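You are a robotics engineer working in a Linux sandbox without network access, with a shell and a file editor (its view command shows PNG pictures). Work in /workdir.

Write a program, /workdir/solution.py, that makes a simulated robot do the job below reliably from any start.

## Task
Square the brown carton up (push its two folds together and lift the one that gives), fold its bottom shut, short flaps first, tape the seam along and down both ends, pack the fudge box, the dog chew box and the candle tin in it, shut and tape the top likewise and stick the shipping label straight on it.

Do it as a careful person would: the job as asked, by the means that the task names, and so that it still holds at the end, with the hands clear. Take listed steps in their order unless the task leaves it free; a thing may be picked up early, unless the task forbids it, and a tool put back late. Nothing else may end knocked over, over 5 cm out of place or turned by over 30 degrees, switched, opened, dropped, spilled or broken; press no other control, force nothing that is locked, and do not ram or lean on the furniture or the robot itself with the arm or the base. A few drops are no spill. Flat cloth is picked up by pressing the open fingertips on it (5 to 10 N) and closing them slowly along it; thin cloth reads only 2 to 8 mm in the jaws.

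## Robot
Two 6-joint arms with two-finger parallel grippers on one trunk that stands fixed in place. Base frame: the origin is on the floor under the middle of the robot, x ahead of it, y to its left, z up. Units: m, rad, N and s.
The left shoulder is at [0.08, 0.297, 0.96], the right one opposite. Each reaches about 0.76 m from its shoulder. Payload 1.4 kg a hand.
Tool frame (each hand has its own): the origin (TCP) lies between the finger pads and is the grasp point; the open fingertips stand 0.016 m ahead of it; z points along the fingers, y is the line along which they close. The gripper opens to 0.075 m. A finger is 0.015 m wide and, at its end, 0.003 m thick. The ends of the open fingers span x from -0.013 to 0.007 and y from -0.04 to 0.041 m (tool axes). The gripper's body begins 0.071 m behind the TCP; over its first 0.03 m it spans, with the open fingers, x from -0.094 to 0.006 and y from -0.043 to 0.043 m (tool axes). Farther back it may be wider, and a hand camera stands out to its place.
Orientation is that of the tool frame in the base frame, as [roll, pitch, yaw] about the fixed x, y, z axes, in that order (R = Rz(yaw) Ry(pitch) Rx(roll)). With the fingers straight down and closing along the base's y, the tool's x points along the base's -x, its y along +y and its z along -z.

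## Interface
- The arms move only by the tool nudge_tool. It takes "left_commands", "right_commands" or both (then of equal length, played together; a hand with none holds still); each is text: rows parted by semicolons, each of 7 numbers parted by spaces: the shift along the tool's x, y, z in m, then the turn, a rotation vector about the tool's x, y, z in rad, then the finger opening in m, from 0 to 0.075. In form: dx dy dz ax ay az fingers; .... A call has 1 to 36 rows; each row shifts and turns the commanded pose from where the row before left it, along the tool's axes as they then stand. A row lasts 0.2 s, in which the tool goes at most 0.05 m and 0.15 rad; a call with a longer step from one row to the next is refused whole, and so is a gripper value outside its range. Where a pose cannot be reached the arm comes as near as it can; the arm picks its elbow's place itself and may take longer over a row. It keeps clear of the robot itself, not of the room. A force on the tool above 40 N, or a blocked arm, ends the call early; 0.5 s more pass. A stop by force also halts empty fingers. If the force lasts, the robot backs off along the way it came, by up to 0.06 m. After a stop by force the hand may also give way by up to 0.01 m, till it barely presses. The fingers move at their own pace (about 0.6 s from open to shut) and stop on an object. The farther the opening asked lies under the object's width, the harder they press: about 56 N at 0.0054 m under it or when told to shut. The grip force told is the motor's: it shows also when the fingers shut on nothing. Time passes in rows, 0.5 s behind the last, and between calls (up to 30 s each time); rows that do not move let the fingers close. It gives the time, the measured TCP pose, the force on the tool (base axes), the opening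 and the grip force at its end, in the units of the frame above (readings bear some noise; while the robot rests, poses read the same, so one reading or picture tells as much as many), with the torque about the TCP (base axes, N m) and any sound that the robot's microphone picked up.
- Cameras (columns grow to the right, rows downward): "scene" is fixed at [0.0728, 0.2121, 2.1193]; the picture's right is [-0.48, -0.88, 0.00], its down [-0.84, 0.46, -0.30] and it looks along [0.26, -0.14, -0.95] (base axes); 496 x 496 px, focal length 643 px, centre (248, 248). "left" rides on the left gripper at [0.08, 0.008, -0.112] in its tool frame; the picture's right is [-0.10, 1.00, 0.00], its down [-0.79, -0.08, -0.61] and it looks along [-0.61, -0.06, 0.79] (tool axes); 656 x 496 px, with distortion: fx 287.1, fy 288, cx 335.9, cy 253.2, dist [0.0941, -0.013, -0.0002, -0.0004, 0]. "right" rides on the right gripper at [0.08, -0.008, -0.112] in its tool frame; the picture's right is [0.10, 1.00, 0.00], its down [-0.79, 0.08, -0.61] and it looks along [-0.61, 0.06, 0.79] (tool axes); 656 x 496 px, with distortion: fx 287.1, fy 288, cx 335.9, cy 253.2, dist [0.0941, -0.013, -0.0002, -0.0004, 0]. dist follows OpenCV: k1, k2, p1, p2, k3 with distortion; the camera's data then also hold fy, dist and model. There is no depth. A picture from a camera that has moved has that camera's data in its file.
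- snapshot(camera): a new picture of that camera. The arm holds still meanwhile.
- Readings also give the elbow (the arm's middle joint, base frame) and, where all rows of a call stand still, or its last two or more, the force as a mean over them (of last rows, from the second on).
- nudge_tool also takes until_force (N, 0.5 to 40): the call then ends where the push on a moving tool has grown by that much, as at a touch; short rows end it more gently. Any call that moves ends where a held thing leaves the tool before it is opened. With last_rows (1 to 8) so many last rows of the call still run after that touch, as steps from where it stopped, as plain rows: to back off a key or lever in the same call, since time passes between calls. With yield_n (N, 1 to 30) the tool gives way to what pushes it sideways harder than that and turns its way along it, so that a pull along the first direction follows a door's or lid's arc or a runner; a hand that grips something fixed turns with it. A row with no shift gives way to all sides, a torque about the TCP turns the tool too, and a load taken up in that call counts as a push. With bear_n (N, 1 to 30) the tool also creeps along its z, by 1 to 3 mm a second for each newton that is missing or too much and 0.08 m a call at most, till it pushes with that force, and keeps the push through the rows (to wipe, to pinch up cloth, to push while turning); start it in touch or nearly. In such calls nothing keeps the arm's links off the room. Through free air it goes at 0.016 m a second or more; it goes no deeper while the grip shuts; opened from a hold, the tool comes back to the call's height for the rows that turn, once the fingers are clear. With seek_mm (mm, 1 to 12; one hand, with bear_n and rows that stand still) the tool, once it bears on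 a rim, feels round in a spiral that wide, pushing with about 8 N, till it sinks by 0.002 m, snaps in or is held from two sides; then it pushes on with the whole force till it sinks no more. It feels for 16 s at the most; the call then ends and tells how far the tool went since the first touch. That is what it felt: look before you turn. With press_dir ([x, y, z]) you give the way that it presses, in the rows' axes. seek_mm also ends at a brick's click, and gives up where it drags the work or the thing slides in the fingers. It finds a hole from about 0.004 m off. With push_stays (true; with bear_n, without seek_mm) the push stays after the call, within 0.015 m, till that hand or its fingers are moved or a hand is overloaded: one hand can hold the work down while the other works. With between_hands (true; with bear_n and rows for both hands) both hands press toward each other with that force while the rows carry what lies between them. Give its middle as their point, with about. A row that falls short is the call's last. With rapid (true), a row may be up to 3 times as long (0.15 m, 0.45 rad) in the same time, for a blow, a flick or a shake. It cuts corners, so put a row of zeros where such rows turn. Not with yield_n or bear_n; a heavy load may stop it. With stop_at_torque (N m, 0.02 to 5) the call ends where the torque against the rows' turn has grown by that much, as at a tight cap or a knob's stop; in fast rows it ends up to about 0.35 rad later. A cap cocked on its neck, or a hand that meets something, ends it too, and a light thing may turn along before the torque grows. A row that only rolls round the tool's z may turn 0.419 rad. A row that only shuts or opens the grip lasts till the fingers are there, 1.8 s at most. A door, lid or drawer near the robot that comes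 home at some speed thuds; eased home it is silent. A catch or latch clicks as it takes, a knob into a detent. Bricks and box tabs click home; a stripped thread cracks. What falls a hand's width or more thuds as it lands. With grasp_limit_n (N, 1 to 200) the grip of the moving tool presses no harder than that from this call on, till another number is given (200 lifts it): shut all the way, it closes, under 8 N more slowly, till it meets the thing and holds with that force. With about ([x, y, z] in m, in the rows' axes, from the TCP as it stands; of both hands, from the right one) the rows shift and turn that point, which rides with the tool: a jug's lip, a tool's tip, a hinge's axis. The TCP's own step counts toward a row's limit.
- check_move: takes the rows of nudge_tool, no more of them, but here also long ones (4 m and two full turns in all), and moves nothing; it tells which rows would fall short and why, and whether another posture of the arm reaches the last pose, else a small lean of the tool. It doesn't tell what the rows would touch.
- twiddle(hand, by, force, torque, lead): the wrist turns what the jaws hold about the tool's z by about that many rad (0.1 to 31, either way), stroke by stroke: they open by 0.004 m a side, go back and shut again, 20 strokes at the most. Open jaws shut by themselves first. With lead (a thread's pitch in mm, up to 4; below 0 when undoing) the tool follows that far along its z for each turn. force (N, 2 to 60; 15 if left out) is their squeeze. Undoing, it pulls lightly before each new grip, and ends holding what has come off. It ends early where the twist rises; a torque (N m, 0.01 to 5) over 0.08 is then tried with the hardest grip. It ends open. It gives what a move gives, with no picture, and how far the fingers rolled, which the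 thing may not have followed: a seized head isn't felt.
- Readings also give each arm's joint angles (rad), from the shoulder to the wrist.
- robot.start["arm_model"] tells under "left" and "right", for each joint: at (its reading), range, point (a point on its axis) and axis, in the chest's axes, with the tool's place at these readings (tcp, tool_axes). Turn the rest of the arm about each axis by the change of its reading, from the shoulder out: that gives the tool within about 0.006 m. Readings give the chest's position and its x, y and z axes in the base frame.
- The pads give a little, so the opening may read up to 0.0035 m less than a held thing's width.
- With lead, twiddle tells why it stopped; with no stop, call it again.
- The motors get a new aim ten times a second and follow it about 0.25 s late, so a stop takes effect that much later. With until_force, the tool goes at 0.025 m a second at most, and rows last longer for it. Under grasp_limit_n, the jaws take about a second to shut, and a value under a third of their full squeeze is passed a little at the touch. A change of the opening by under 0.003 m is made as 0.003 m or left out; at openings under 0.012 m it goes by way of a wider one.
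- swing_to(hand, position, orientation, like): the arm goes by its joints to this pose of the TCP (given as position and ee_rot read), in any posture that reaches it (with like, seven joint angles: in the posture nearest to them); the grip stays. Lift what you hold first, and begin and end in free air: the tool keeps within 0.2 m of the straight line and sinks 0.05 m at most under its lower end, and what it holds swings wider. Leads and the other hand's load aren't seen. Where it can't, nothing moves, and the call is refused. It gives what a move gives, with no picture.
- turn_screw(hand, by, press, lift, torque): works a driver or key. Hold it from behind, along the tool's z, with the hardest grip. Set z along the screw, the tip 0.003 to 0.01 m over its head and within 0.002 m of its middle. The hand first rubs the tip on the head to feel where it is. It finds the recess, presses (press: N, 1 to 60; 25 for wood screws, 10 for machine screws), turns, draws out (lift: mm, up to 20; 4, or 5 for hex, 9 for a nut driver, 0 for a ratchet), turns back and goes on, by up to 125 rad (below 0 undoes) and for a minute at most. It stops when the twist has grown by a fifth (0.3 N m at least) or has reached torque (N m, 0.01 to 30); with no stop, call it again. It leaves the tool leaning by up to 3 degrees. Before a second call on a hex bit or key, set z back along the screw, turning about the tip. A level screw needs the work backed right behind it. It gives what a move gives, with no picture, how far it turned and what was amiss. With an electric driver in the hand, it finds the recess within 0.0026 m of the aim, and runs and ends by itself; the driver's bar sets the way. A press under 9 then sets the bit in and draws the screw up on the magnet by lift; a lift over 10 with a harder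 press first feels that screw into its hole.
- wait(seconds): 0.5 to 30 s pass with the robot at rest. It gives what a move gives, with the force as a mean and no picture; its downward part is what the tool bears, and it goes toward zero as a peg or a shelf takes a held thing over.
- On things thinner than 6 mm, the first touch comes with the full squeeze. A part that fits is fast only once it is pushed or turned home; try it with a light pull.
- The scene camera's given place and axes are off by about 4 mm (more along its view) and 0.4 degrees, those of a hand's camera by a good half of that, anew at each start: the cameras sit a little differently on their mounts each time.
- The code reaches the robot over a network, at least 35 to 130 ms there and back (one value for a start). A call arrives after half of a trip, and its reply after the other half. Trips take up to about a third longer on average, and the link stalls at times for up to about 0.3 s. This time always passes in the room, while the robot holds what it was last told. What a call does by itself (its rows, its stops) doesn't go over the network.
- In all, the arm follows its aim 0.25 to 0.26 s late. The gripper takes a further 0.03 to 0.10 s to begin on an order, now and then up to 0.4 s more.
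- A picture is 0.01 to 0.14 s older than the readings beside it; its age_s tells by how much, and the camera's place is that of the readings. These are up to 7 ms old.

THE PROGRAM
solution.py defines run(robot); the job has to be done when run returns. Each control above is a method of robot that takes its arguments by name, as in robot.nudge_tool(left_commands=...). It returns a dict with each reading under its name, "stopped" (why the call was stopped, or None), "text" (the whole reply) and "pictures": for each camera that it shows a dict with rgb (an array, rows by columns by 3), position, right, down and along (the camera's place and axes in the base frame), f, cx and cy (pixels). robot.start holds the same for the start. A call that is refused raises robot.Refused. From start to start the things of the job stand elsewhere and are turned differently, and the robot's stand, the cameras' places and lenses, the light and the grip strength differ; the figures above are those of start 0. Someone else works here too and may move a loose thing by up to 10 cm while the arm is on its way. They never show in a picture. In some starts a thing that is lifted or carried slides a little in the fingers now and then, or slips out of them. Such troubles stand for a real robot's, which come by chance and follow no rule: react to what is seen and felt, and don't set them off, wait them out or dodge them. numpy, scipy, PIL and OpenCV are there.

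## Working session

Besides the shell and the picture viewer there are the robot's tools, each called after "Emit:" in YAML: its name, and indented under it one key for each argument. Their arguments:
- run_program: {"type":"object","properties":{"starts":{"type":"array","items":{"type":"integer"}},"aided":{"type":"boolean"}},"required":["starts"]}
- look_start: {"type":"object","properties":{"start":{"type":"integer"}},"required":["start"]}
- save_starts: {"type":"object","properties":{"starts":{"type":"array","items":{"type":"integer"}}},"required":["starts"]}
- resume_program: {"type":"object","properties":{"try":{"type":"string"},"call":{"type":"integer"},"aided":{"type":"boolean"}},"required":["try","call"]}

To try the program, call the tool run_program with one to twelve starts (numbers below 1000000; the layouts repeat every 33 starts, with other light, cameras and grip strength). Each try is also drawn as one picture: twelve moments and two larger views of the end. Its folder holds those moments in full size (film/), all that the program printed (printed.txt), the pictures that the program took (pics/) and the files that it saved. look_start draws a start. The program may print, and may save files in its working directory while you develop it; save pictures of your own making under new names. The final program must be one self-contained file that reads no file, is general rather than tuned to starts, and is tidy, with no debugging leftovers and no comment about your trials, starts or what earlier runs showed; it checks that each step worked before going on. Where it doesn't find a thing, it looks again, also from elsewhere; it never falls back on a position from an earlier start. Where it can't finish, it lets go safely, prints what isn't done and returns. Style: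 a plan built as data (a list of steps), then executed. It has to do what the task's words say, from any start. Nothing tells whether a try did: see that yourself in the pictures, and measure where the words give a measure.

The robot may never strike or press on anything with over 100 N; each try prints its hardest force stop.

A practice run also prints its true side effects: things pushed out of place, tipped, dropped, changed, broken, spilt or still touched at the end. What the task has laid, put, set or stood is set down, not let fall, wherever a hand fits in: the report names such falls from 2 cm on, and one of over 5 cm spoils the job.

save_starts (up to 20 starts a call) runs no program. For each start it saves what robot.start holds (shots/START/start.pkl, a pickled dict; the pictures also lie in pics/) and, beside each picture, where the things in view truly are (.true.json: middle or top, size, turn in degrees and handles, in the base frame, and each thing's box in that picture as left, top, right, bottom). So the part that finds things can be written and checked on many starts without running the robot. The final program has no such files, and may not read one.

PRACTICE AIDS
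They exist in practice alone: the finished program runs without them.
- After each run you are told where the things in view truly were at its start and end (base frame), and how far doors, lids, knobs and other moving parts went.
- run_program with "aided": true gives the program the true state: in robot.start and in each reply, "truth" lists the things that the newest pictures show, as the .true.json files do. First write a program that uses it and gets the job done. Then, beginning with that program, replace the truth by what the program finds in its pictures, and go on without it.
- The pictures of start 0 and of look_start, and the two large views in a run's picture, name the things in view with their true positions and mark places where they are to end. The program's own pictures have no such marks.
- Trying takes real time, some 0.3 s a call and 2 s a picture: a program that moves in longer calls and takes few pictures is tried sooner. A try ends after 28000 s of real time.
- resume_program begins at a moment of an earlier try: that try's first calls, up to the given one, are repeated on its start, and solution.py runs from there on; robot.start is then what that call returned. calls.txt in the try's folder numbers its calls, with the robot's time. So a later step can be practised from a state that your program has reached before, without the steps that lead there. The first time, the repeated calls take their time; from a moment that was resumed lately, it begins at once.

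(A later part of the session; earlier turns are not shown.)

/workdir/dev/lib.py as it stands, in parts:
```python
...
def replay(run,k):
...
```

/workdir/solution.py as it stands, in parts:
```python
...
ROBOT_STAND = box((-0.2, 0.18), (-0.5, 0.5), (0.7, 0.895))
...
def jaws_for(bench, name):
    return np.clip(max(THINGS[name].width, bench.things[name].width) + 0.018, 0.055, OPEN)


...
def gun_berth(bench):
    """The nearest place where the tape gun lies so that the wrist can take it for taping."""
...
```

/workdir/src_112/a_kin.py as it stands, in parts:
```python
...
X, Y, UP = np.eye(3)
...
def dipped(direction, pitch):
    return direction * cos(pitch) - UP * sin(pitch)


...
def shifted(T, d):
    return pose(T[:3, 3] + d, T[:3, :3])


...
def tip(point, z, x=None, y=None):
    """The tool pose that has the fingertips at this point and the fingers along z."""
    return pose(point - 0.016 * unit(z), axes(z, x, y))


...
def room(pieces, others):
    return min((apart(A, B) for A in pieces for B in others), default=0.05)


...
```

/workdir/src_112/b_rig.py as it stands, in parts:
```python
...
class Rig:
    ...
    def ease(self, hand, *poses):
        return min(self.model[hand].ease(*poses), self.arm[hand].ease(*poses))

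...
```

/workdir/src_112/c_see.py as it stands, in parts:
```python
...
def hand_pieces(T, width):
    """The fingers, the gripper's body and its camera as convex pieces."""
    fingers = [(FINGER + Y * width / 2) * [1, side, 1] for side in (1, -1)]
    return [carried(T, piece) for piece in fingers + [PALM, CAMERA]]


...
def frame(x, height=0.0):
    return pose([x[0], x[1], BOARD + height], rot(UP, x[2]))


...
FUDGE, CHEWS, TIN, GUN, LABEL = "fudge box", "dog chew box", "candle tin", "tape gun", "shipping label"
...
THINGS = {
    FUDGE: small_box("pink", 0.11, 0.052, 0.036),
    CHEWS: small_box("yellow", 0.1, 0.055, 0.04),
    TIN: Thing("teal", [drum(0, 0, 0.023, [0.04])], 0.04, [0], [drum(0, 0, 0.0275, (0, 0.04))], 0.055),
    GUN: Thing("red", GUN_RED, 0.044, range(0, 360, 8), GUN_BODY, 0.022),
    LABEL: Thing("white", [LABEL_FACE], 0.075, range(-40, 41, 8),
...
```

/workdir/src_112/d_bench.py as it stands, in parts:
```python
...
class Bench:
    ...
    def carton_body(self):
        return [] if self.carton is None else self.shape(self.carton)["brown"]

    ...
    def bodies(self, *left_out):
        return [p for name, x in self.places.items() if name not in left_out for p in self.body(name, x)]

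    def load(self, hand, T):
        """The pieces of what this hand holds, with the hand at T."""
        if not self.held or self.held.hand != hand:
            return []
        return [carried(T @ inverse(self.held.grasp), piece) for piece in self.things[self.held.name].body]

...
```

```bash
cd /workdir; cat src/f_goods.py
```

```text
from e_carton import *

# ---------------------------------------------------------------- handling the goods and the tape gun

# Lean is that of the fingers on the thing; with a tilt the hand keeps off the wall beside the thing's berth.
Good = namedtuple("Good", "hand height lean berth tilt")
GOODS = {FUDGE: Good("left", 0.036, -20, (0.047, -0.055), -9),
         CHEWS: Good("left", 0.04, -20, (-0.036, -0.055), 0),
         TIN: Good("right", 0.04, -30, (0, 0.062), 0)}
ROBOT_STAND = box((-0.2, 0.18), (-0.5, 0.5), (0.7, 0.895))
ROLLER, MIDDLE = np.array([0.14, -0.048, 0.029]), np.array([0.01, 0, 0.029])
TAPING_GRASP = tip([-0.055, -0.018, 0.005], dipped(X, 78), x=X)
MOVING_GRASPS = [tip([x, -0.018, 0.014], dipped(X, pitch), x=-X) for x in (-0.06, -0.08) for pitch in (90, 78, 66)]
RIGHTING_GRASPS = [tip(carried(ON_EDGE, [0.037, 0.01, 0.027]) - 0.031 * dipped(X, pitch), dipped(X, pitch), x=X)
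                   for pitch in (85, 95, 105)]


def rolling(y, z, tilt):
    """The tape gun, nose down, with its roller at this place."""
    R = np.array([[0, 0, -1], [-sin(tilt), -cos(tilt), 0], [-cos(tilt), sin(tilt), 0]])
    return pose([0, y, z] - R @ ROLLER, R)


GUN_READY = frame([0.46, -0.36, 29]) @ rolling(0, 0.18, 0)


def grasp_of(name, heading, lean, offset=0.0):
    """The hand on one of the goods, with its camera toward this heading."""
    R = axes(-UP * cos(lean) + level(heading) * sin(lean), x=level(heading))
    return pose(offset * level(heading) + UP * (GOODS[name].height - 0.006), R)


def grasps_of(name, leans):
    if name == TIN:
        return [grasp_of(name, heading, lean) for lean in leans for heading in range(0, 360, 30)]
    return [grasp_of(name, heading, lean, offset) for lean in leans for heading in (0, 180) for offset in (0.008, 0.022)]


def hand_for(name):
    return GOODS[name].hand if name in GOODS else "right"


def jaws_for(bench, name):
    return np.clip(max(THINGS[name].width, bench.things[name].width) + 0.018, 0.055, OPEN)


def best_grasp(bench, name, grasps, *places, others=None):
    """The grasp that is best in reach and clear of other things at all these places, or None."""
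    others = bench.bodies(name) + bench.carton_body() if others is None else others
    best, rating = None, 0
    for H in grasps:
        poses = [frame(x) @ H for x in places]
        pieces = [np.vstack([p, p + UP * 0.06]) for T in poses for p in hand_pieces(T, jaws_for(bench, name))]
        clear = min(room(pieces, others + [ROBOT_STAND]), 0.012) - 0.002
        if clear > 0:
            ease = min(bench.rig.ease(hand_for(name), *poses, *[shifted(T, UP * 0.05) for T in poses]), 0.17)
            if ease * clear > rating:
                best, rating = H, ease * clear
            if rating > 0.00169:
                break
    return best


def moved(name, before, now):
    """Whether two places of a thing differ by more than the open fingers allow."""
    return np.linalg.norm(np.r_[now[:2] - before[:2], 0.001 * wrap(now[2] - before[2], 360 if name == GUN else 180)]) > 0.012


def pick(bench, name, grasps, *also_at):
    """Hovers over a thing, lowers the fingers round it, grips if it is still there and gives the grasp."""
    rig, hand, hidden = bench.rig, hand_for(name), False
    for _ in range(5):
        seen = bench.place(name)
        H = best_grasp(bench, name, grasps, seen, *also_at)
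        if H is None:
            raise Trouble("the hand has no room at the " + name)
        hover = shifted(frame(seen) @ H, UP * 0.075)
        bench.travel({hand: jaws_for(bench, name)}, **{hand: hover})
        bench.find(name, hand)
        now = bench.places[name].copy()
        if moved(name, seen, now):
            hidden = False
            continue
        if gap(rig.aimed(hand), hover)[0] > 0.03:
            hidden = True
            bench.travel({hand: jaws_for(bench, name)}, **{hand: hover})
        now[2] = seen[2] + wrap(now[2] - seen[2], 180)
        T = frame(now) @ H
        rig.move(step=0.015, rest=1, **{hand: [shifted(T, UP * 0.045), T]})
        there = hidden or bench.spot(name, bench.look(hand), [now]) and not moved(name, now, bench.places[name])
        if there and rig.lag(hand) < 0.012:
            break
        hidden, bench.places[name] = not there, now
        rig.move(step=0.025, **{hand: shifted(T, UP * 0.075)})
    else:
        raise Trouble("the %s does not lie still" % name)
    rig.grip(200 if name == GUN else 15, **{hand: 0})
    bench.homes.setdefault(name, now)
    del bench.places[name]
    bench.held = Held(hand, name, H, now)
    check_held(bench)
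    return H


def still_held(bench):
    return any(-0.007 < bench.rig.width(bench.held.hand) - thing.width < 0.005 for thing in postures(bench.held.name))


def check_held(bench):
    if not still_held(bench):
        raise Trouble("the %s is not between the fingers" % bench.held.name)


def loaded(bench, G, force=np.zeros(3)):
    """The pose to aim for so that the held thing rests at G, with this force on the tape gun's roller."""
    hand, name, grasp, _ = bench.held
    return bench.rig.braced(hand, G @ grasp, (carried(G, MIDDLE), -UP * (5 if name == GUN else 1.5)), (carried(G, ROLLER), force))


def set_down(bench, place):
    """Lowers the held thing from just above a place on the board, lets go and looks where it lies."""
    rig, (hand, name, grasp, _) = bench.rig, bench.held
    T = frame(place) @ grasp
    rig.move(step=0.008, rest=1, **{hand: shifted(T, -UP * 0.002)})
    bench.held = None
    bench.places[name] = bench.last_seen[name] = place.copy()
    rig.grip(200, **{hand: jaws_for(bench, name)})
    rig.move(step=0.025, rest=1, **{hand: shifted(T, UP * 0.085)})
    bench.find(name, hand)
    if np.linalg.norm(bench.places[name][:2] - place[:2]) > 0.02:
        raise Trouble("the %s is not where it was put" % name)


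def put_back(bench):
    """Takes the held thing back to where it was picked up."""
    rig, (hand, name, grasp, origin) = bench.rig, bench.held
    G = frame(origin)
    if name == GUN and (rig.at(hand) @ inverse(grasp))[2, 2] < 0.7:
        bench.travel(right=loaded(bench, GUN_READY))
        rig.move(turn=5.7, right=loaded(bench, shifted(G, UP * 0.13)))
    bench.travel(**{hand: loaded(bench, shifted(G, UP * 0.03))})
    check_held(bench)
    set_down(bench, origin)


def way_out(bench):
    """The shortest shift along the board after which the thing just gripped can be lifted freely."""
    own, others = bench.body(bench.held.name, bench.held.origin), bench.bodies() + bench.carton_body()
    shifts = [level(heading) * distance for distance in (0, 0.025, 0.05) for heading in range(0, 360, 45)]
    return max(shifts, key=lambda d: min(room([np.vstack([p + d / 2, p + d]) for p in own], others), 0.003) +
               min(room([np.vstack([p + d, p + d + UP * 0.1]) for p in own], others), 0.006))


def carry(bench, name, grasps, target):
    """Lifts a thing just clear of the others, and sets it down at another place on the board."""
    rig, hand = bench.rig, hand_for(name)
    H = pick(bench, name, grasps, target)
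    start, end, out = frame(bench.held.origin) @ H, frame(target) @ H, way_out(bench)
    swept = [np.vstack([p + out, q]) for p, q in zip(bench.load(hand, start), bench.load(hand, end))]
    passed = [p[:, 2].max() - BOARD for p in bench.bodies() + bench.carton_body() if room(swept, [p]) < 0.01]
    height = UP * (max(passed, default=0) + 0.02)
    rig.move(step=0.015, turn=4.6, rest=1, **{hand: [shifted(start, UP * 0.008), shifted(start, out + UP * 0.008),
                                                     shifted(start, out + height), shifted(end, height)]})
    check_held(bench)
    set_down(bench, target)


def on_board(bench, pieces, overhang):
    corners = carried(inverse(frame(bench.board)), np.vstack(pieces))
    return (np.abs(corners[:, :2]) < np.array([0.185, 0.46]) + overhang).all()


def places_near(bench, x, headings):
    """Places all over the board, the nearest to x first."""
    grid = itertools.product(np.arange(-0.16, 0.17, 0.02), np.arange(-0.44, 0.45, 0.02))
    spots = [carried(frame(bench.board), [a, b, 0])[:2] for a, b in grid]
    places = [np.r_[spot, heading] for spot in spots for heading in headings(spot)]
    return sorted(places, key=lambda p: np.linalg.norm((p - x) * [1, 1, 0.0007]))


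def set_aside(bench, name, needed):
    """Moves one of the goods to the nearest place that is not needed and from which it can be packed."""
    here, grasps = bench.places[name], grasps_of(name, (0, -20, 20, 35))
    grasps = [H for H in grasps if best_grasp(bench, name, [H], here) is not None]
    taken = needed + bench.bodies(name) + bench.carton_body()
    for x in places_near(bench, here, lambda _: [here[2]] if name == TIN else here[2] + np.arange(-90, 91, 30)):
        pieces = bench.body(name, x)
        if grasps and on_board(bench, pieces, 0) and room(pieces, taken) > 0.018 \
                and best_grasp(bench, name, grasps_of(name, [GOODS[name].lean]), x) is not None \
                and best_grasp(bench, name, grasps, x) is not None:
            return carry(bench, name, grasps, x)
    raise Trouble("there is no free place for the " + name)


def gun_berth(bench):
    """The nearest place where the tape gun lies so that the wrist can take it for taping."""
    shoulder, home = bench.rig.arm["right"].points[0], bench.homes.get(GUN, bench.place(GUN))
    busy = [carried(frame(work_spot(bench.board, purpose)), drum(0, 0, 0.19, (0, 0.2))) for purpose in ("taping", "folding")]
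    for x in places_near(bench, home, lambda spot: [heading_of(spot - shoulder[:2]) + 68]):
        pieces = body(THINGS[GUN], x)
        if on_board(bench, pieces[1:], 0.01) and room(pieces, busy) > 0.01 \
                and best_grasp(bench, GUN, [TAPING_GRASP], x, others=[]) is not None \
                and best_grasp(bench, GUN, MOVING_GRASPS, x, home, others=[]) is not None:
            return x
    raise Trouble("the tape gun is out of reach")


def lay_gun_flat(bench):
    """If the tape gun stands on edge, lifts it, rolls it back onto its side and slips the fingers off it."""
    rig, shoulder = bench.rig, bench.rig.arm["right"].points[0]
    bench.place(GUN)
    if bench.things[GUN] is not TIPPED[GUN]:
        return
    H = pick(bench, GUN, RIGHTING_GRASPS)
    leaning = pose(0.065 * Y, rot(X, -17)) @ pose(-0.065 * Y) @ inverse(ON_EDGE)
    others = bench.bodies() + bench.carton_body()
    for x in places_near(bench, bench.homes[GUN], lambda spot: heading_of(spot - shoulder[:2]) - np.arange(60, 151, 30)):
        pieces, down = body(THINGS[GUN], x), frame(x) @ leaning @ H
        off = shifted(down, -0.085 * level(heading_of(down[:3, 2])))
        if on_board(bench, pieces, 0) and room(pieces + hand_pieces(down, OPEN) + hand_pieces(off, OPEN), others) > 0.02 \
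                and rig.ease("right", down, off, shifted(down, UP * 0.1)) > 0.05 \
                and best_grasp(bench, GUN, MOVING_GRASPS, x, bench.homes[GUN]) is not None:
            break
    else:
        raise Trouble("there is no free place for the tape gun")
    rig.move(step=0.02, right=shifted(rig.aimed("right"), UP * 0.12))
    bench.travel(right=loaded(bench, shifted(frame(x) @ leaning, UP * 0.06)))
    rig.move(step=0.008, rest=1, right=down)
    check_held(bench)
    bench.held, bench.things[GUN], bench.last_seen[GUN] = None, THINGS[GUN], x
    rig.grip(right=OPEN)
    rig.move(step=0.012, right=off)
    rig.move(step=0.02, right=shifted(off, UP * 0.12))
    carry(bench, GUN, MOVING_GRASPS, gun_berth(bench))


def flat_target(bench):
    """Where the flat carton has to lie for squaring: where it is, if the hands can work there."""
    feeder = bench.body(LABEL, bench.place(LABEL))
    middle = bench.board + [np.clip(0.44 - bench.board[0], -0.08, -0.03), -0.01, 0]
    for x, leeway, ease in ((bench.carton, 0.003, 0.08), (middle, 0.02, 0.2)):
        C = frame(under_wall(x))
        if abs(x[2]) < 7 and x[0] < min(0.5, bench.board[0] + 0.04) and bench.rig.ease("right", C @ fold_finger(0.3, 33)) > ease \
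                and room(hand_pieces(C @ stop_finger(0.13, -0.002, 38), 0), feeder) > leeway:
            return x
    return middle + [0, -0.025, 0]


def make_room(bench):
    """Moves goods out of the way of the work, and slides the flat carton to where it can be squared."""
    for _ in range(7):
        flat = flat_target(bench)
        C, W = frame(under_wall(flat)), frame(work_spot(bench.board, "squaring") + UP * flat[2])
        needed = [np.vstack(FLAT(x)["brown"]) for x in np.linspace(bench.carton, flat, 7)]
        needed += hand_pieces(C @ stop_finger(0.13, -0.002, 38), 0) + hand_pieces(C @ fold_finger(0.43, 0), 0)
        needed += hand_pieces(W @ stop_finger(0.125, 0.009, 55), 0)
        needed += [np.vstack([carried(T, box((-0.137, 0.137), (-0.15, 0.125), (0, 0.1))) for T in (C, W)])]
        needed += [carried(frame(work_spot(bench.board, purpose)), drum(0, 0, 0.16, (0, 0.2)))
                   for purpose in ("folding", "taping", "packing")]
        berth = gun_berth(bench)
        needed += bench.body(GUN, berth) + hand_pieces(frame(berth) @ TAPING_GRASP, jaws_for(bench, GUN))
        in_way = [name for name in GOODS if room(bench.body(name, bench.place(name)), needed) < 0.006]
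        if in_way:
            free = [name for name in in_way if best_grasp(bench, name, grasps_of(name, (0, -20, 20)), bench.places[name]) is not None]
            set_aside(bench, (free + in_way)[0], needed)
        elif flat is not bench.carton:
            drag(bench, flat)
            bench.find_carton()
        else:
            return
    raise Trouble("things stay in the way")


def pack(bench, name):
    """Takes one of the goods and sets it down in its berth on the carton's floor."""
    rig, good = bench.rig, GOODS[name]
    hand, grasps = good.hand, grasps_of(name, [good.lean])
    bench.park(*[h for h in HANDS if h != hand])
    if name not in bench.places and is_packed(bench, name):
        return
    if best_grasp(bench, name, grasps, bench.place(name)) is None:
        set_aside(bench, name, [])
    H = pick(bench, name, grasps)
    start, out = frame(bench.held.origin) @ H, way_out(bench)
    C = frame(bench.carton, 0.008 + 0.026 * abs(sin(good.tilt)))
    R = rot(Y, good.tilt) @ rot(UP, SIDE[hand] * 90 - heading_of(H[:3, 0]))
    across, along = good.berth

    def inside(x, y, z, load=1.5):
        T = C @ pose([x, y, z], R) @ H
        return rig.braced(hand, T, (T[:3, 3], -UP * load))
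    entry = along + SIDE[hand] * 0.008
    rig.move(step=0.02, **{hand: [shifted(start, UP * 0.008), shifted(start, out + UP * 0.008), shifted(start, out + UP * 0.05)]})
    check_held(bench)
    rig.move(rest=1, **{hand: [shifted(start, out + UP * 0.225), inside(0, entry, 0.22)]})
    check_held(bench)
    rig.move(step=0.02, rest=1, **{hand: [inside(0, entry, 0.12), inside(across / 3.6, entry, 0.065)]})
    rig.move(step=0.012, rest=1, **{hand: [inside(across, along, 0.05), inside(across, along, 0.01), inside(across, along, -0.006, 0)]})
    check_held(bench)
    bench.held = None
    rig.grip(200, **{hand: rig.width(hand) + 0.009})
    rig.move(step=0.02, **{hand: [inside(0.95 * across, along, 0.04, 0), inside(0, entry, 0.08, 0), inside(0, entry, 0.22, 0)]})
    if not is_packed(bench, name):
        raise Trouble("the %s is not in the carton" % name)


def is_packed(bench, name):
    """Looks into the carton, and tells whether the thing lies there below the rim."""
    hand, C = GOODS[name].hand, frame(bench.carton)
    bench.watch([hand], carried(C, [0, GOODS[name].berth[1], 0.04]), (-0.04, 0.1, 0.32))
    view, = bench.look(hand)
    inner = view.cover([carried(C, box((-0.083, 0.083), (-0.118, 0.118), (0.008, 0.05)))])
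    return np.sum(inner * view.free * (view.like(THINGS[name].colour) > 0)) > 250
```

```bash
cd /workdir; cat dev/lib.py | head -70; sed -n 1,60p dev/mock.py
```

```text
import sys; sys.path.insert(0,'/workdir/src')
from h_plan import *
import pickle,glob,time
np.set_printoptions(precision=1,suppress=True,linewidth=170)
S0=pickle.load(open('/workdir/shots/0/start.pkl','rb')); MODEL={h:Arm(S0,h) for h in HANDS}
def reading(r,h): return pose(r[h+'_position'],Rotation.from_euler('xyz',r[h+'_ee_rot']).as_matrix())
def joints(r,h): return MODEL[h].ik(reading(r,h),np.array(r[h+'_joint angles'])[JOINTS],slack=.35)[0]
def camera_of(f): return {'l':'left','r':'right','s':'scene'}[f.split('/')[-1][2]]
def mask(v,cam,r,ARM=MODEL):
    for h in HANDS:
        q=joints(r,h); P=hand_pieces(ARM[h].fk(q),r[h+'_width'])
        v.free=v.without(P[:3] if h==cam else P+link_pieces(ARM[h],q)).free
    if cam!='scene': v.free[335:]=0
def draw(v,rgb,shape,x,scale=1):
    im=cv2.undistort(rgb['rgb'],v.K,np.array(rgb.get('dist',np.zeros(5))))[...,::-1].copy(); im[v.free==0]//=2
    for c,pieces in shape(x).items():
        mix,n,d,hit=edges(v,c,pieces,3); uv=mix@v.project(np.vstack(pieces))
        for p,k,e in zip(uv,hit,d): cv2.circle(im,tuple(int(round(a)) for a in p),1,(0,255,0) if k and abs(e)<1.5 else (255,0,255),-1)
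    return cv2.resize(im,None,fx=scale,fy=scale,interpolation=cv2.INTER_AREA)
def tile(ims,cols,name='a'):
    h=max(i.shape[0] for i in ims); w=max(i.shape[1] for i in ims); ims=[np.pad(i,((0,h-i.shape[0]),(0,w-i.shape[1]),(0,0))) for i in ims]
    ims+=[ims[0]*0]*(-len(ims)%cols); cv2.imwrite('/workdir/v/%s.png'%name,np.vstack([np.hstack(ims[i:i+cols]) for i in range(0,len(ims),cols)]))
def calibrated(s):
    SG,c,b,cal,C,B,grey=pickle.load(open('/tmp/sg%d.pkl'%s,'rb')); return cal,C,B,grey
def loadview(f,cal,grey):
    d=pickle.load(open(f,'rb')); cam=camera_of(f); v=View(d['pic'],grey.get(cam))
    v.place=cal.place(cam,v.place,None if cam=='scene' else joints(d['last'],cam)); mask(v,cam,d['last'],cal.arm); v.pic=d['pic']; v.truth={t['name']:t for t in d['truth'] or []}; v.last=d['last']; v.cam=cam
    return v
class NoRobot:
    start=S0; n=0
def replay(run,k):
    D=sorted(glob.glob("/workdir/runs/%s*"%run))[0]; L=pickle.load(open(D+'/looks.pkl','rb'))[k]; d=L['state']; b=Bench(NoRobot())
    def arms(X):
        out={h:Arm.__new__(Arm) for h in X}
        for h in X: vars(out[h]).update(X[h],low=MODEL[h].low,high=MODEL[h].high)
        return out
    b.rig.model,b.rig.arm=arms(d['model']),arms(d['arm']); b.calibration=Calibration(b.rig.model); b.calibration.arm=arms(d['carm']); b.calibration.mount=d['mount']
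    vars(b.rig).update(d['rig']); vars(b).update(d['bench']); b.shape={'flat':FLAT,'lying':lying}.get(d['shape']) or Standing(d['shape']); V=[]
    for m in L['views']:
        pic=dict(m['pic'],rgb=cv2.imread('%s/%03d%s.png'%(D,m['n'],m['cam'][0]))[...,::-1].copy())
        v=b.develop(Shot(m['cam'],View(pic,b.grey[m['cam']]),m['joints'],m['widths'])); v.pic=pic; V.append(v)
    b.truth=d['truth']; b.G=d['G']
    return b,V,L
def show(b,V,shape=None,x=None,scale=.7,cols=3):
    return [draw(v.without(b.bodies()) if shape is None else v,v.pic,shape or b.shape,b.carton if x is None else x,scale) for v in V]
def checkpoint(run,k):
    D=sorted(glob.glob("/workdir/runs/%s*"%run),key=len)[0]; d=pickle.load(open(D+'/ck.pkl','rb'))[k]; b=Bench(NoRobot())
    def arms(X):
        out={h:Arm.__new__(Arm) for h in X}
        for h in X: vars(out[h]).update(X[h],low=MODEL[h].low,high=MODEL[h].high)
        return out
    b.rig.model,b.rig.arm=arms(d['model']),arms(d['arm']); b.calibration=Calibration(b.rig.model); b.calibration.arm=arms(d['carm']); b.calibration.mount=d['mount']
    vars(b.rig).update(d['rig']); vars(b).update(d['bench']); b.shape={'flat':FLAT,'lying':lying}.get(d['shape']) or Standing(d['shape']); b.truth=d['truth']
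    return b
def dry(b,show=True):
    """moves only update the goal; prints joint rows"""
    def move(step=0.04, turn=7.8, jaws=None, rest=0, grasp_limit=None, **paths):
        r=b.rig; r.opening.update(jaws or {}); rows=r.trace({h: p if isinstance(p, list) else [p] for h, p in paths.items()}, step, turn)
        for h in rows:
            if show is True or show==h:
                print(h,len(rows[h]),'rows'); print(np.round(np.degrees(rows[h][::max(1,len(rows[h])//8)]+rows[h][-1:])).astype(int))
            r.goal[h]=rows[h][-1]; r.sent[h]=r.model[h].fk(r.goal[h])
    b.rig.move=move; b.rig.joints=lambda h:b.rig.goal[h]
from lib import *
from t27 import ALL
import h_plan, g_tape, f_goods, e_carton, d_bench, collections
NAME={FUDGE:FUDGE,CHEWS:CHEWS,TIN:TIN,GUN:'red tape gun',LABEL:LABEL}
def truth(s):
    T=ALL[s]; L=T[LABEL]; h=L['yaw']+90
    t=T.get('grey packing board'); b=np.r_[t['centre'][:2],t['yaw']+90] if t else np.r_[(np.array(L['centre'])-rot(UP,h)@[.095,.35,0])[:2],h]
    t=T['brown carton']; c=np.r_[(np.array(t['centre'])+level(t['yaw'])*.085)[:2],t['yaw']+90]
    P={n:np.r_[T[n]['centre'][:2],T[n]['yaw']] for n in (FUDGE,CHEWS,TIN)}; P[TIN][2]=0
    P[GUN]=np.r_[carried(frame(b),[-.011,-.376,0])[:2],b[2]+10]; P[LABEL]=np.r_[L['centre'][:2],h]
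    return b,c,P
class Fake:
    Refused=KeyError
    def __init__(s): s.start=dict(S0); s.n=0; s.rows=0
    def nudge_tool(s,**k):
        s.n+=1; r=dict(B.rig.reply); r['stopped']=None; s.rows+=len(next(v for a,v in k.items() if 'comm' in a).split(';'))
        for h in HANDS:
            T=B.rig.sent[h]; q=np.zeros(7); q[JOINTS]=B.rig.goal[h]
            r[h+'_position']=T[:3,3]; r[h+'_ee_rot']=Rotation.from_matrix(T[:3,:3]).as_euler('xyz'); r[h+'_joint angles']=q; r[h+'_width']=B.rig.opening[h]
        return r
    def wait(s,seconds): return B.rig.reply
REP=collections.OrderedDict(); STEP=['']; NP=[0]
def rep(kind,val):
    k=(STEP[0],kind); REP[k]=max(REP.get(k,-9e9),val)
def caller():
    import inspect
    return [f.function for f in inspect.stack(0)[2:8] if f.function not in('move','trace','grip','settle','roll','travel')][0]
_trace=Rig.trace; _j=Rig.joints
def slim(arm,q):
    T,p,_=arm.chain(q); ends=[*p[1:],carried(T,[-.044,0,-.11])]
    ball=np.vstack([.024*box(*[(-1,1)]*3),.04*np.eye(3),-.04*np.eye(3)])
    return [np.vstack([a+ball,b+ball]) for a,b in zip(ends,ends[1:])]
def trace(self,paths,step,turn):
    out=_trace(self,paths,step,turn); who=caller(); STEP[0]=CUR[0]+'.'+who if who!=CUR[0] else who
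    for h in paths:
        d,a=gap(self.arm[h].fk(out[h][-1]),paths[h][-1])
        if who not in('watch','survey','park'):
            if d>.003: rep(h[0]+' short',d*1000)
            if a>4: rep(h[0]+' lean',a)
        elif d>.02 or a>15: rep(h[0]+' lean',a)
        dq=np.abs(np.diff(np.array([self.goal[h]]+out[h]),axis=0)).max()
        if dq>.45: rep(h[0]+' jump',dq*57)
    if not CHECK: return out
    n=len(next(iter(out.values()))); b=B.board if B.board is not None else TR[0]
    leaf=np.array([[b[0]+.225,b[1]+y,.74] for y in(-.35,.35)]+[[b[0]+.35,b[1]+y,1.0] for y in(-.35,.35)])
    stand=box((-.2,.15),(-.5,.5),(.8,.88)); brd=box((.2,.9),(-1,1),(.7,BOARD))
    for k in list(range(1,n-1,2))+[n-1]:
        P={}
        for h in HANDS:
            q=out[h][k] if h in out else self.goal[h]; T=self.arm[h].fk(q)
            P[h]=hand_pieces(T,self.opening[h] or .02*(h=='right' and bool(B.held)))+slim(self.arm[h],q)
            if h=='right' and B.held and B.held.name==GUN and who!='carry' and who!='pick' and who!='set_down': P[h]+=B.load(h,T)
        d=room(P['left'][2:9],P['right'][2:9])
        if d<.03: rep('arms',-d*1000)
        for h in out:
            for nm,O in [('leaf',[leaf]),('stand',[stand])]+[(nm[:3],B.body(nm,x)) for nm,x in B.places.items() if nm!=HELD[0] and not(nm==GUN and bool(B.held)) and not (nm==LABEL and who=="peel_label")]:
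                d=room(P[h][:4]+P[h][5:],O)
                if d<.004: rep(h[0]+'-'+nm,-d*1000)
            if room(P[h][2:4]+P[h][5:9],[brd])<.004: rep(h[0]+'-board',0)
            if who in('watch','park','survey','pick','carry','pack','take_gun','put_back') or 'travel' in [f.function for f in __import__('inspect').stack(0)[1:4]]:
```

```bash
cd /workdir; cat > dev/t75.py <<'E'
from mock import truth
from lib import *
for run,k in (('112_start168',42),('112_start186',51)):
    b,V,L=replay(run,k)
    D=sorted(glob.glob("/workdir/runs/%s*"%run))[0]; LL=pickle.load(open(D+'/looks.pkl','rb'))
    x={'112_start168':np.array([.423,-.575,90]),'112_start186':np.array([.473,-.622,53])}[run]
    b.places[GUN]=x; berth=gun_berth(b); print(run,x*[1000,1000,1],berth*[1000,1000,1],'home',b.homes[GUN]*[1000,1000,1], 'sh',b.rig.arm['right'].points[0])
    others=b.bodies(GUN)+b.carton_body()
    for flip in (-1,1):
      for gx in (-.06,-.08):
        for pitch in (102,90,78,66,54):
            H=tip([gx,-.018,.014],dipped(X,pitch),x=flip*X); out=[]
            for p in (x,berth):
                T=frame(p)@H; pieces=[np.vstack([q,q+UP*.06]) for q in hand_pieces(T,jaws_for(b,GUN))]
                out+=[room(pieces,others+[ROBOT_STAND])*1000,b.rig.ease('right',T,shifted(T,UP*.05))*100]
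            print(flip,gx,pitch,np.round(out,1))
print(THINGS[GUN])
E
cd dev; timeout 120 python3 t75.py; grep -n "def ease" -A14 ../src/b_rig.py; grep -n "GUN:" -A8 ../src/c_see.py ../src/d_bench.py | head -50
```

```text
112_start168 [ 423. -575.   90.] [ 396.2 -458.9   42.5] home [ 406.1 -457.8   11.1] sh [ 0.1 -0.3  0.9]
-1 -0.06 102 [ 50.  -57.8  50.   54.5]
-1 -0.06 90 [ 50.  -81.3  50.   63.1]
-1 -0.06 78 [  50.  -111.3   50.    69. ]
-1 -0.06 66 [  50.  -150.4   50.    59.4]
-1 -0.06 54 [  50.  -199.3   50.    48.5]
-1 -0.08 102 [ 50.  -72.6  50.   57.4]
-1 -0.08 90 [ 50.  -95.2  50.   64.3]
-1 -0.08 78 [  50.  -124.6   50.    63.8]
-1 -0.08 66 [  50.  -166.6   50.    53.5]
-1 -0.08 54 [  50.  -216.3   50.    41.7]
1 -0.06 102 [50.  36.9 50.  15.9]
1 -0.06 90 [ 50.  -19.5  50.   26.9]
1 -0.06 78 [ 50.  -72.5  50.   37.1]
1 -0.06 66 [  50.  -129.3   50.    47.1]
1 -0.06 54 [  50.  -187.1   50.    57.9]
1 -0.08 102 [50.  27.  50.  21.4]
1 -0.08 90 [ 50.  -40.   50.   32.4]
1 -0.08 78 [ 50.  -93.7  50.   42.7]
1 -0.08 66 [  50.  -150.6   50.    53.1]
1 -0.08 54 [  50.  -208.9   50.    64.4]
112_start186 [ 473. -622.   53.] [ 501.9 -568.4   37.3] home [ 494.9 -567.6   10.3] sh [ 0.1 -0.3  0.9]
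-1 -0.06 102 [ 50.  -24.1  50.  -33.4]
-1 -0.06 90 [ 50.  -27.1  50.   -8.4]
-1 -0.06 78 [ 50.  -35.1  50.   17.8]
-1 -0.06 66 [ 50.  -48.1  50.   30.7]
-1 -0.06 54 [ 50.  -66.   50.   38.3]
-1 -0.08 102 [ 50.  -22.9  50.  -22.3]
-1 -0.08 90 [ 50.  -28.6  50.    1.4]
-1 -0.08 78 [ 50.  -39.7  50.   20.8]
-1 -0.08 66 [ 50.  -55.4  50.   30.3]
-1 -0.08 54 [ 50.  -76.   50.   35.3]
1 -0.06 102 [ 50.  -31.2  50.    0.6]
1 -0.06 90 [ 50.  -42.1  50.   19.6]
1 -0.06 78 [ 50.  -56.8  50.   30.6]
1 -0.06 66 [ 50.  -74.7  50.   37.5]
1 -0.06 54 [ 50.  -95.4  50.   40.9]
1 -0.08 102 [ 50.  -34.6  50.    7.4]
1 -0.08 90 [ 50.  -48.3  50.   21.7]
1 -0.08 78 [ 50.  -65.6  50.   30.4]
1 -0.08 66 [ 50.  -85.8  50.   35.2]
1 -0.08 54 [  50.  -108.4   50.    36.4]
Thing(colour='red', pieces=[array([[-0.2, -0. ,  0. ],
       [-0.2, -0. ,  0. ],
       [-0.2, -0. ,  0. ],
       [-0.2, -0. ,  0. ],
       [-0. , -0. ,  0. ],
       [-0. , -0. ,  0. ],
       [-0. , -0. ,  0. ],
       [-0. , -0. ,  0. ]]), array([[ 0.1,  0. ,  0.1],
       [ 0.1,  0. ,  0.1],
       [ 0.1,  0. ,  0.1],
       [ 0.1,  0. ,  0.1],
       [ 0. ,  0. ,  0.1],
       [ 0. ,  0. ,  0.1],
       [ 0. ,  0. ,  0.1],
       [ 0. ,  0. ,  0.1],
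       [ 0. ,  0. ,  0.1],
       [ 0. ,  0. ,  0.1],
       [ 0. ,  0. ,  0.1],
       [ 0. , -0. ,  0.1],
       [ 0. , -0. ,  0.1],
       [ 0. , -0. ,  0.1],
       [ 0. , -0. ,  0.1],
       [ 0. , -0. ,  0.1],
       [ 0. , -0. ,  0.1],
       [ 0.1, -0. ,  0.1],
       [ 0.1, -0. ,  0.1],
       [ 0.1, -0. ,  0.1]])], level=0.044, headings=range(0, 360, 8), body=[array([[-0.2, -0. ,  0. ],
       [-0.2, -0. ,  0. ],
       [-0.2, -0. ,  0. ],
       [-0.2, -0. ,  0. ],
       [-0. , -0. ,  0. ],
       [-0. , -0. ,  0. ],
       [-0. , -0. ,  0. ],
       [-0. , -0. ,  0. ]]), array([[ 0.1,  0. ,  0. ],
       [ 0.1,  0. ,  0.1],
       [ 0.1,  0. ,  0. ],
       [ 0.1,  0. ,  0.1],
       [ 0.1,  0. ,  0. ],
       [ 0.1,  0. ,  0.1],
       [ 0.1,  0.1,  0. ],
       [ 0.1,  0.1,  0.1],
       [ 0.1,  0.1,  0. ],
       [ 0.1,  0.1,  0.1],
       [ 0. ,  0.1,  0. ],
       [ 0. ,  0.1,  0.1],
       [ 0. ,  0.1,  0. ],
       [ 0. ,  0.1,  0.1],
       [ 0. ,  0.1,  0. ],
       [ 0. ,  0.1,  0.1],
       [-0. ,  0. ,  0. ],
       [-0. ,  0. ,  0.1],
       [-0. ,  0. ,  0. ],
       [-0. ,  0. ,  0.1],
       [-0. ,  0. ,  0. ],
       [-0. ,  0. ,  0.1],
       [-0. , -0. ,  0. ],
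       [-0. , -0. ,  0.1],
       [-0. , -0. ,  0. ],
       [-0. , -0. ,  0.1],
       [ 0. , -0. ,  0. ],
       [ 0. , -0. ,  0.1],
       [ 0. , -0. ,  0. ],
       [ 0. , -0. ,  0.1],
       [ 0. , -0. ,  0. ],
       [ 0. , -0. ,  0.1],
       [ 0.1, -0. ,  0. ],
       [ 0.1, -0. ,  0.1],
       [ 0.1, -0. ,  0. ],
       [ 0.1, -0. ,  0.1],
       [ 0.1, -0. ,  0. ],
       [ 0.1, -0. ,  0.1],
       [ 0.1, -0. ,  0. ],
       [ 0.1, -0. ,  0.1]]), array([[ 0.1, -0.1,  0. ],
       [ 0.1, -0.1,  0.1],
       [ 0.1,  0. ,  0. ],
       [ 0.1,  0. ,  0.1],
       [ 0.2, -0.1,  0. ],
       [ 0.2, -0.1,  0.1],
       [ 0.2,  0. ,  0. ],
       [ 0.2,  0. ,  0.1]])], width=0.022)
41:    def ease(self, hand, *poses):
42-        return min(self.model[hand].ease(*poses), self.arm[hand].ease(*poses))
43-
44-    def at(self, hand):
45-        """Where the hand is."""
46-        return self.arm[hand].fk(self.joints(hand))
47-
48-    def aimed(self, hand):
49-        """Where the hand was last told to be."""
50-        return self.arm[hand].fk(self.goal[hand])
51-
52-    def fingertips(self, hand):
53-        return carried(self.at(hand), 0.016 * UP)
54-
55-    def lag(self, hand):
../src/c_see.py:278:    GUN: Thing("red", GUN_RED, 0.044, range(0, 360, 8), GUN_BODY, 0.022),
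../src/c_see.py-279-    LABEL: Thing("white", [LABEL_FACE], 0.075, range(-40, 41, 8),
../src/c_see.py-280-                 [LABEL_FACE, box((-0.034, 0.085), (-0.06, 0.06), (0, 0.075))], 0)}
../src/c_see.py-281-TIPPED = {
../src/c_see.py-282-    FUDGE: small_box("pink", 0.11, 0.036, 0.052),
../src/c_see.py-283-    CHEWS: small_box("yellow", 0.1, 0.04, 0.055),
../src/c_see.py:284:    GUN: Thing("red", [carried(ON_EDGE, piece) for piece in GUN_RED], 0.04, range(0, 360, 8),
../src/c_see.py-285-               [carried(ON_EDGE, piece) for piece in GUN_BODY], 0.055)}
../src/c_see.py-286-
../src/c_see.py-287-
../src/c_see.py-288-def postures(name):
../src/c_see.py-289-    return [kinds[name] for kinds in (THINGS, TIPPED) if name in kinds]
../src/c_see.py-290-
../src/c_see.py-291-
../src/c_see.py-292-def body(thing, x):
```

```bash
cd /workdir; cat src/h_plan.py; grep -n "def place" -A40 src/d_bench.py | sed -n 1,80p
```

```text
from g_tape import *

# ---------------------------------------------------------------- the plan

Step = namedtuple("Step", "words action arguments", defaults=[()])
TRIES = 4
PLAN = [Step("calibrate and find the things", Bench.survey),
        Step("make room", make_room),
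        Step("square the carton up", square_up),
        Step("set the walls square", true_up),
        Step("stand the carton bottom up", stand_up),
        Step("fold the short bottom flaps", fold_short_flaps),
        Step("fold the long bottom flaps", fold_long_flaps),
        Step("press them flat", press_long_flaps),
        Step("turn the carton for taping", slide, ["taping"]),
        Step("tape the bottom", tape_seam),
        Step("turn the carton back", slide, ["turning"]),
        Step("turn the carton over", turn_over),
        Step("pack the fudge box", pack, [FUDGE]),
        Step("pack the dog chew box", pack, [CHEWS]),
        Step("pack the candle tin", pack, [TIN]),
        Step("fold the short top flaps", fold_short_flaps),
        Step("fold the long top flaps", fold_long_flaps),
        Step("press them flat", press_long_flaps),
        Step("turn the carton for taping", slide, ["taping"]),
        Step("tape the top", tape_seam),
        Step("put the tape gun back", return_gun),
        Step("peel the label off", peel_label),
        Step("lay it on the carton", lay_label),
        Step("press it on", press_label),
        Step("clear the hands", Bench.park, HANDS)]


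def let_go(bench):
    """Sets down whatever the hands hold, and takes them clear of the work."""
    rig, way_back, bench.way_back = bench.rig, bench.way_back, []
    for move in way_back:
        rig.move(step=0.015, turn=5, rest=1, **move)
    rig.wait(1.5)
    holding = [bench.held.hand] if bench.held and still_held(bench) else []
    bench.held = bench.held if holding else None
    ways = {h: shifted(rig.at(h), 0.04 * (UP - rig.at(h)[:3, 2])) for h in HANDS if h not in holding}
    rig.move(jaws={h: min(OPEN, max(0.035, rig.width(h) + 0.012)) for h in ways}, grasp_limit=200, **{h: rig.at(h) for h in ways})
    rig.move(step=0.015, **ways)
    bench.park(*ways)
    if holding:
        put_back(bench)
        bench.park(*holding)
    rig.anchor(*HANDS)


def attempt(bench, action, *arguments):
    """Gives what went wrong in the action, or None."""
    try:
        action(bench, *arguments)
    except (Trouble, bench.rig.robot.Refused) as trouble:
        return str(trouble)
    return None


def perform(bench, step):
    """Does one step; if it goes wrong, lets go, looks at the carton again and tries anew."""
    for bench.failed_tries in range(TRIES):
        problem = attempt(bench, step.action, *step.arguments)
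        if not problem:
            break
        any(attempt(bench, let_go) is None for _ in range(TRIES))
        if step is not PLAN[0] and attempt(bench, Bench.find_carton_anew):
            break
    return problem


def run(robot):
    bench = Bench(robot)
    for index, step in enumerate(PLAN):
        problem = perform(bench, step)
        if problem:
            print("Stopped, since %s. Not done: %s." % (problem, "; ".join(s.words for s in PLAN[index:])))
            return
    print("The carton is packed, taped and labelled.")
172:    def place(self, name):
173-        """Where a thing lies on the board."""
174-        if name not in self.places:
175-            self.find(name)
176-        return self.places[name]
177-
178-    def fit_carton(self, views, steps):
179-        views = [v.without(self.bodies()) for v in views]
180-
181-        def fitted(shape, x):
182-            coarse, spread = np.array([steps, (0.02, 0.02, 5, 6, 10, 10, 10, 10)])[:, :len(x)]
183-            x = climb(views, shape, x, coarse * (np.arange(len(x)) < 3))
184-            return refine(views, shape, climb(views, shape, x, coarse / 2), spread)
185-        shape, fit = self.shape, fitted(self.shape, self.carton)
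186-        others = [np.r_[under_wall(self.carton), 20]] if self.may_have_opened else []
187-        others += [np.r_[self.carton[:3], walls] for walls in (25, 55) if shape is lying and fit.support < WELL_SEEN]
188-        for x in others:
189-            opened = fitted(lying, x)
190-            if opened.x[3] > 10 and opened.support > fit.support:
191-                shape, fit = lying, opened
192-        if fit.support > 0.33 and doubt(fit) < 0.003:
193-            self.shape, self.carton, self.may_have_opened = shape, fit.x, False
194-            return True
195-        return False
196-
197-    def find_carton(self, hands=HANDS, here=False, steps=(0.02, 0.02, 8, 10, 0, 0, 0, 0)):
198-        """Measures the carton anew, starting from what is expected; gives the views."""
199-        height = np.vstack(self.carton_body())[:, 2].max() - BOARD
200-        for vantage in [None] * here + VANTAGES:
201-            if vantage:
202-                self.watch(hands, frame(self.carton, 0.01)[:3, 3], vantage + UP * 0.35 * height, self.carton[2] / 2)
203-            views = self.look(*HANDS, "scene")
204-            if self.fit_carton(views, steps):
205-                return views
206-        raise Trouble("the carton is not as expected")
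207-
208-    def find_carton_anew(self):
209-        """Measures the carton and its flaps after a mishap."""
210-        self.find_carton(steps=(0.03, 0.03, 12, 10, 12, 12, 12, 12))
```

```bash
cd /workdir; grep -n "^def tip" -A6 src/*.py; grep -n "^def dipped" -A4 src/*.py; grep -n "^def rot" -A3 src/*.py; grep -n "^GUN_RED" -B1 -A6 src/c_see.py; grep -n "def grip" -A14 src/b_rig.py; grep -n "def find(" -A26 src/d_bench.py; sed -n 60,120p dev/mock.py; nproc
```

```text
src/a_kin.py:109:def tip(point, z, x=None, y=None):
src/a_kin.py-110-    """The tool pose that has the fingertips at this point and the fingers along z."""
src/a_kin.py-111-    return pose(point - 0.016 * unit(z), axes(z, x, y))
src/a_kin.py-112-
src/a_kin.py-113-
src/a_kin.py-114-def aim(eye, target, side=-UP):
src/a_kin.py-115-    """The tool pose whose camera at eye sees the target above the fingers."""
src/a_kin.py:51:def dipped(direction, pitch):
src/a_kin.py-52-    return direction * cos(pitch) - UP * sin(pitch)
src/a_kin.py-53-
src/a_kin.py-54-
src/a_kin.py-55-def rot(axis, angle):
src/a_kin.py:55:def rot(axis, angle):
src/a_kin.py-56-    x, y, z = unit(axis)
src/a_kin.py-57-    K = np.array([[0, -z, y], [z, 0, -x], [-y, x, 0]])
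src/a_kin.py-58-    return np.eye(3) + sin(angle) * K + (1 - cos(angle)) * K @ K
--
src/a_kin.py:61:def rotvec(R):
src/a_kin.py-62-    return cv2.Rodrigues(np.ascontiguousarray(R))[0].ravel() if np.trace(R) < 2.999 else \
src/a_kin.py-63-        np.array([R[2, 1] - R[1, 2], R[0, 2] - R[2, 0], R[1, 0] - R[0, 1]]) / 2
src/a_kin.py-64-
269-HANDLE = box((-0.152, -0.024), (-0.0275, -0.0065), (0.014, 0.044))
270:GUN_RED = [HANDLE, drum(0.037, 0.01, 0.036, [0.053])]
271-GUN_BODY = [HANDLE, drum(0.037, 0.01, 0.055, (0, 0.055)), box((0.06, 0.154), (-0.063, 0.0), (0, 0.058))]
272-ON_EDGE = pose([0, -0.029, 0.049], rot(Y, -22) @ rot(X, -90))
273-LABEL_FACE = box((-0.057, 0.057), (-0.038, 0.038), [0.075])
274-THINGS = {
275-    FUDGE: small_box("pink", 0.11, 0.052, 0.036),
276-    CHEWS: small_box("yellow", 0.1, 0.055, 0.04),
125:    def grip(self, grasp_limit=None, **jaws):
126-        self.move(jaws=jaws, grasp_limit=grasp_limit, **{h: self.aimed(h) for h in jaws})
127-
128-    def settle(self, hand, T):
129-        """Corrects the hand's sag at T; gives a function that corrects poses near it alike."""
130-        now, aimed = self.at(hand), self.aimed(hand)
131-        shift, turn = aimed[:3, 3] - now[:3, 3], aimed[:3, :3] @ now[:3, :3].T
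132-
133-        def corrected(P):
134-            return pose(P[:3, 3] + shift, turn @ P[:3, :3])
135-        self.move(rest=1, **{hand: corrected(T)})
136-        return corrected
137-
138-    def wait(self, seconds):
139-        self.reply = self.robot.wait(seconds=seconds)
157:    def find(self, name, hand=None):
158-        """Looks for a thing: with the given hand from where it is, then from other places."""
159-        if hand and self.spot(name, self.look(hand)):
160-            return
161-        spread = [self.board + [ahead, aside, 0] for ahead in (-0.1, 0.08) for aside in (0.3, 0, -0.3)]
162-        for x in [self.last_seen.get(name, self.board)] + spread:
163-            looking = "left" if x[1] > self.board[1] else "right"
164-            self.park(*[h for h in HANDS if h != looking and self.rig.opening[h] == OPEN])
165-            self.watch([looking], frame(x)[:3, 3], (min(-0.1, 0.36 - x[0]), 0.03, 0.35))
166-            if self.spot(name, self.look(looking)) or self.spot(name, self.look("scene")):
167-                if looking != hand:
168-                    self.park(looking)
169-                return
170-        raise Trouble("the %s is not to be seen" % name)
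171-
172-    def place(self, name):
173-        """Where a thing lies on the board."""
174-        if name not in self.places:
175-            self.find(name)
176-        return self.places[name]
177-
178-    def fit_carton(self, views, steps):
179-        views = [v.without(self.bodies()) for v in views]
180-
181-        def fitted(shape, x):
182-            coarse, spread = np.array([steps, (0.02, 0.02, 5, 6, 10, 10, 10, 10)])[:, :len(x)]
183-            x = climb(views, shape, x, coarse * (np.arange(len(x)) < 3))
            if who in('watch','park','survey','pick','carry','pack','take_gun','put_back') or 'travel' in [f.function for f in __import__('inspect').stack(0)[1:4]]:
                d=room(P[h][2*(who=='pack'):4]+P[h][5:],B.carton_body()[who=='pack':])
                if d<.004: rep(h[0]+'-carton',-d*1000)
    return out
Rig.trace=trace
def first_sight(self,shot): return TR[0],TR[1]
Bench.first_sight=first_sight
def shoot(self,c): NP[0]+=1
Bench.shoot=shoot
class NV:
    def share(s,*a): return 0
Bench.look=lambda s,*c:[shoot(s,x) or NV() for x in c]
def survey(self):
    try: _survey(self)
    except AttributeError: pass
    self.board,self.carton,self.places=TR[0],TR[1],{k:v.copy() for k,v in TR[2].items()}
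_survey=Bench.survey
Bench.spot=lambda s,n,v,g=None:True; Bench.fit_carton=lambda s,v,st:True; Bench.check_grip=lambda *a:None; f_goods.still_held=lambda b:True; Rig.anchor=lambda *a:None; Rig.joints=lambda s,h:s.goal[h] if h in s.goal else _j(s,h); Rig.lag=lambda *a:0
def is_packed(bench,name):
    bench.watch([GOODS[name].hand],carried(frame(bench.carton),[0,GOODS[name].berth[1],.04]),(-.04,.1,.32)); return True
f_goods.is_packed=is_packed; g_tape.tape_cover=lambda b,v:[1]; g_tape.climb=lambda v,s,x,st:x; g_tape.refine=lambda v,s,x,*a,**k:Fit(x,0,1)
HELD=[None]; CUR=['']; MOVES=[]
_pick=pick
def pick2(b,n,*a): HELD[0]=n; return _pick(b,n,*a)
f_goods.pick=g_tape.pick=pick2
_carry=carry
def carry2(b,n,g,t): MOVES.append('%s %d'%(n[:3],np.linalg.norm((t-b.places[n])[:2])*1000)); return _carry(b,n,g,t)
f_goods.carry=g_tape.carry=carry2
_drag=drag
def drag2(b,t): MOVES.append('drag'); _drag(b,t)
f_goods.drag=drag2
def go(s,upto=99,check=True):
    global B,TR,CHECK
    CHECK=check; TR=truth(s); B=Bench(Fake()); REP.clear(); MOVES.clear(); NP[0]=0; t0=time.time()
    for st in PLAN[:upto]:
        CUR[0]=st.action.__name__; HELD[0]=None
        try: (survey if st is PLAN[0] else st.action)(B,*st.arguments)
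        except Trouble as e: print('  TROUBLE',st.words,e); break
    by=collections.OrderedDict()
    for (a,k),v in REP.items(): by.setdefault(a,[]).append('%s %d'%(k,abs(v)))
    print(s,'b',(TR[0][:2]*1000).astype(int),'calls',B.rig.robot.n,'rows',B.rig.robot.rows,'pics',NP[0],'t%d'%(time.time()-t0),MOVES,' | '.join(a+': '+', '.join(v) for a,v in by.items()),flush=True)
if __name__=='__main__':
    for s in eval(sys.argv[1]): go(s,*[eval(a) for a in sys.argv[2:]])
2
```

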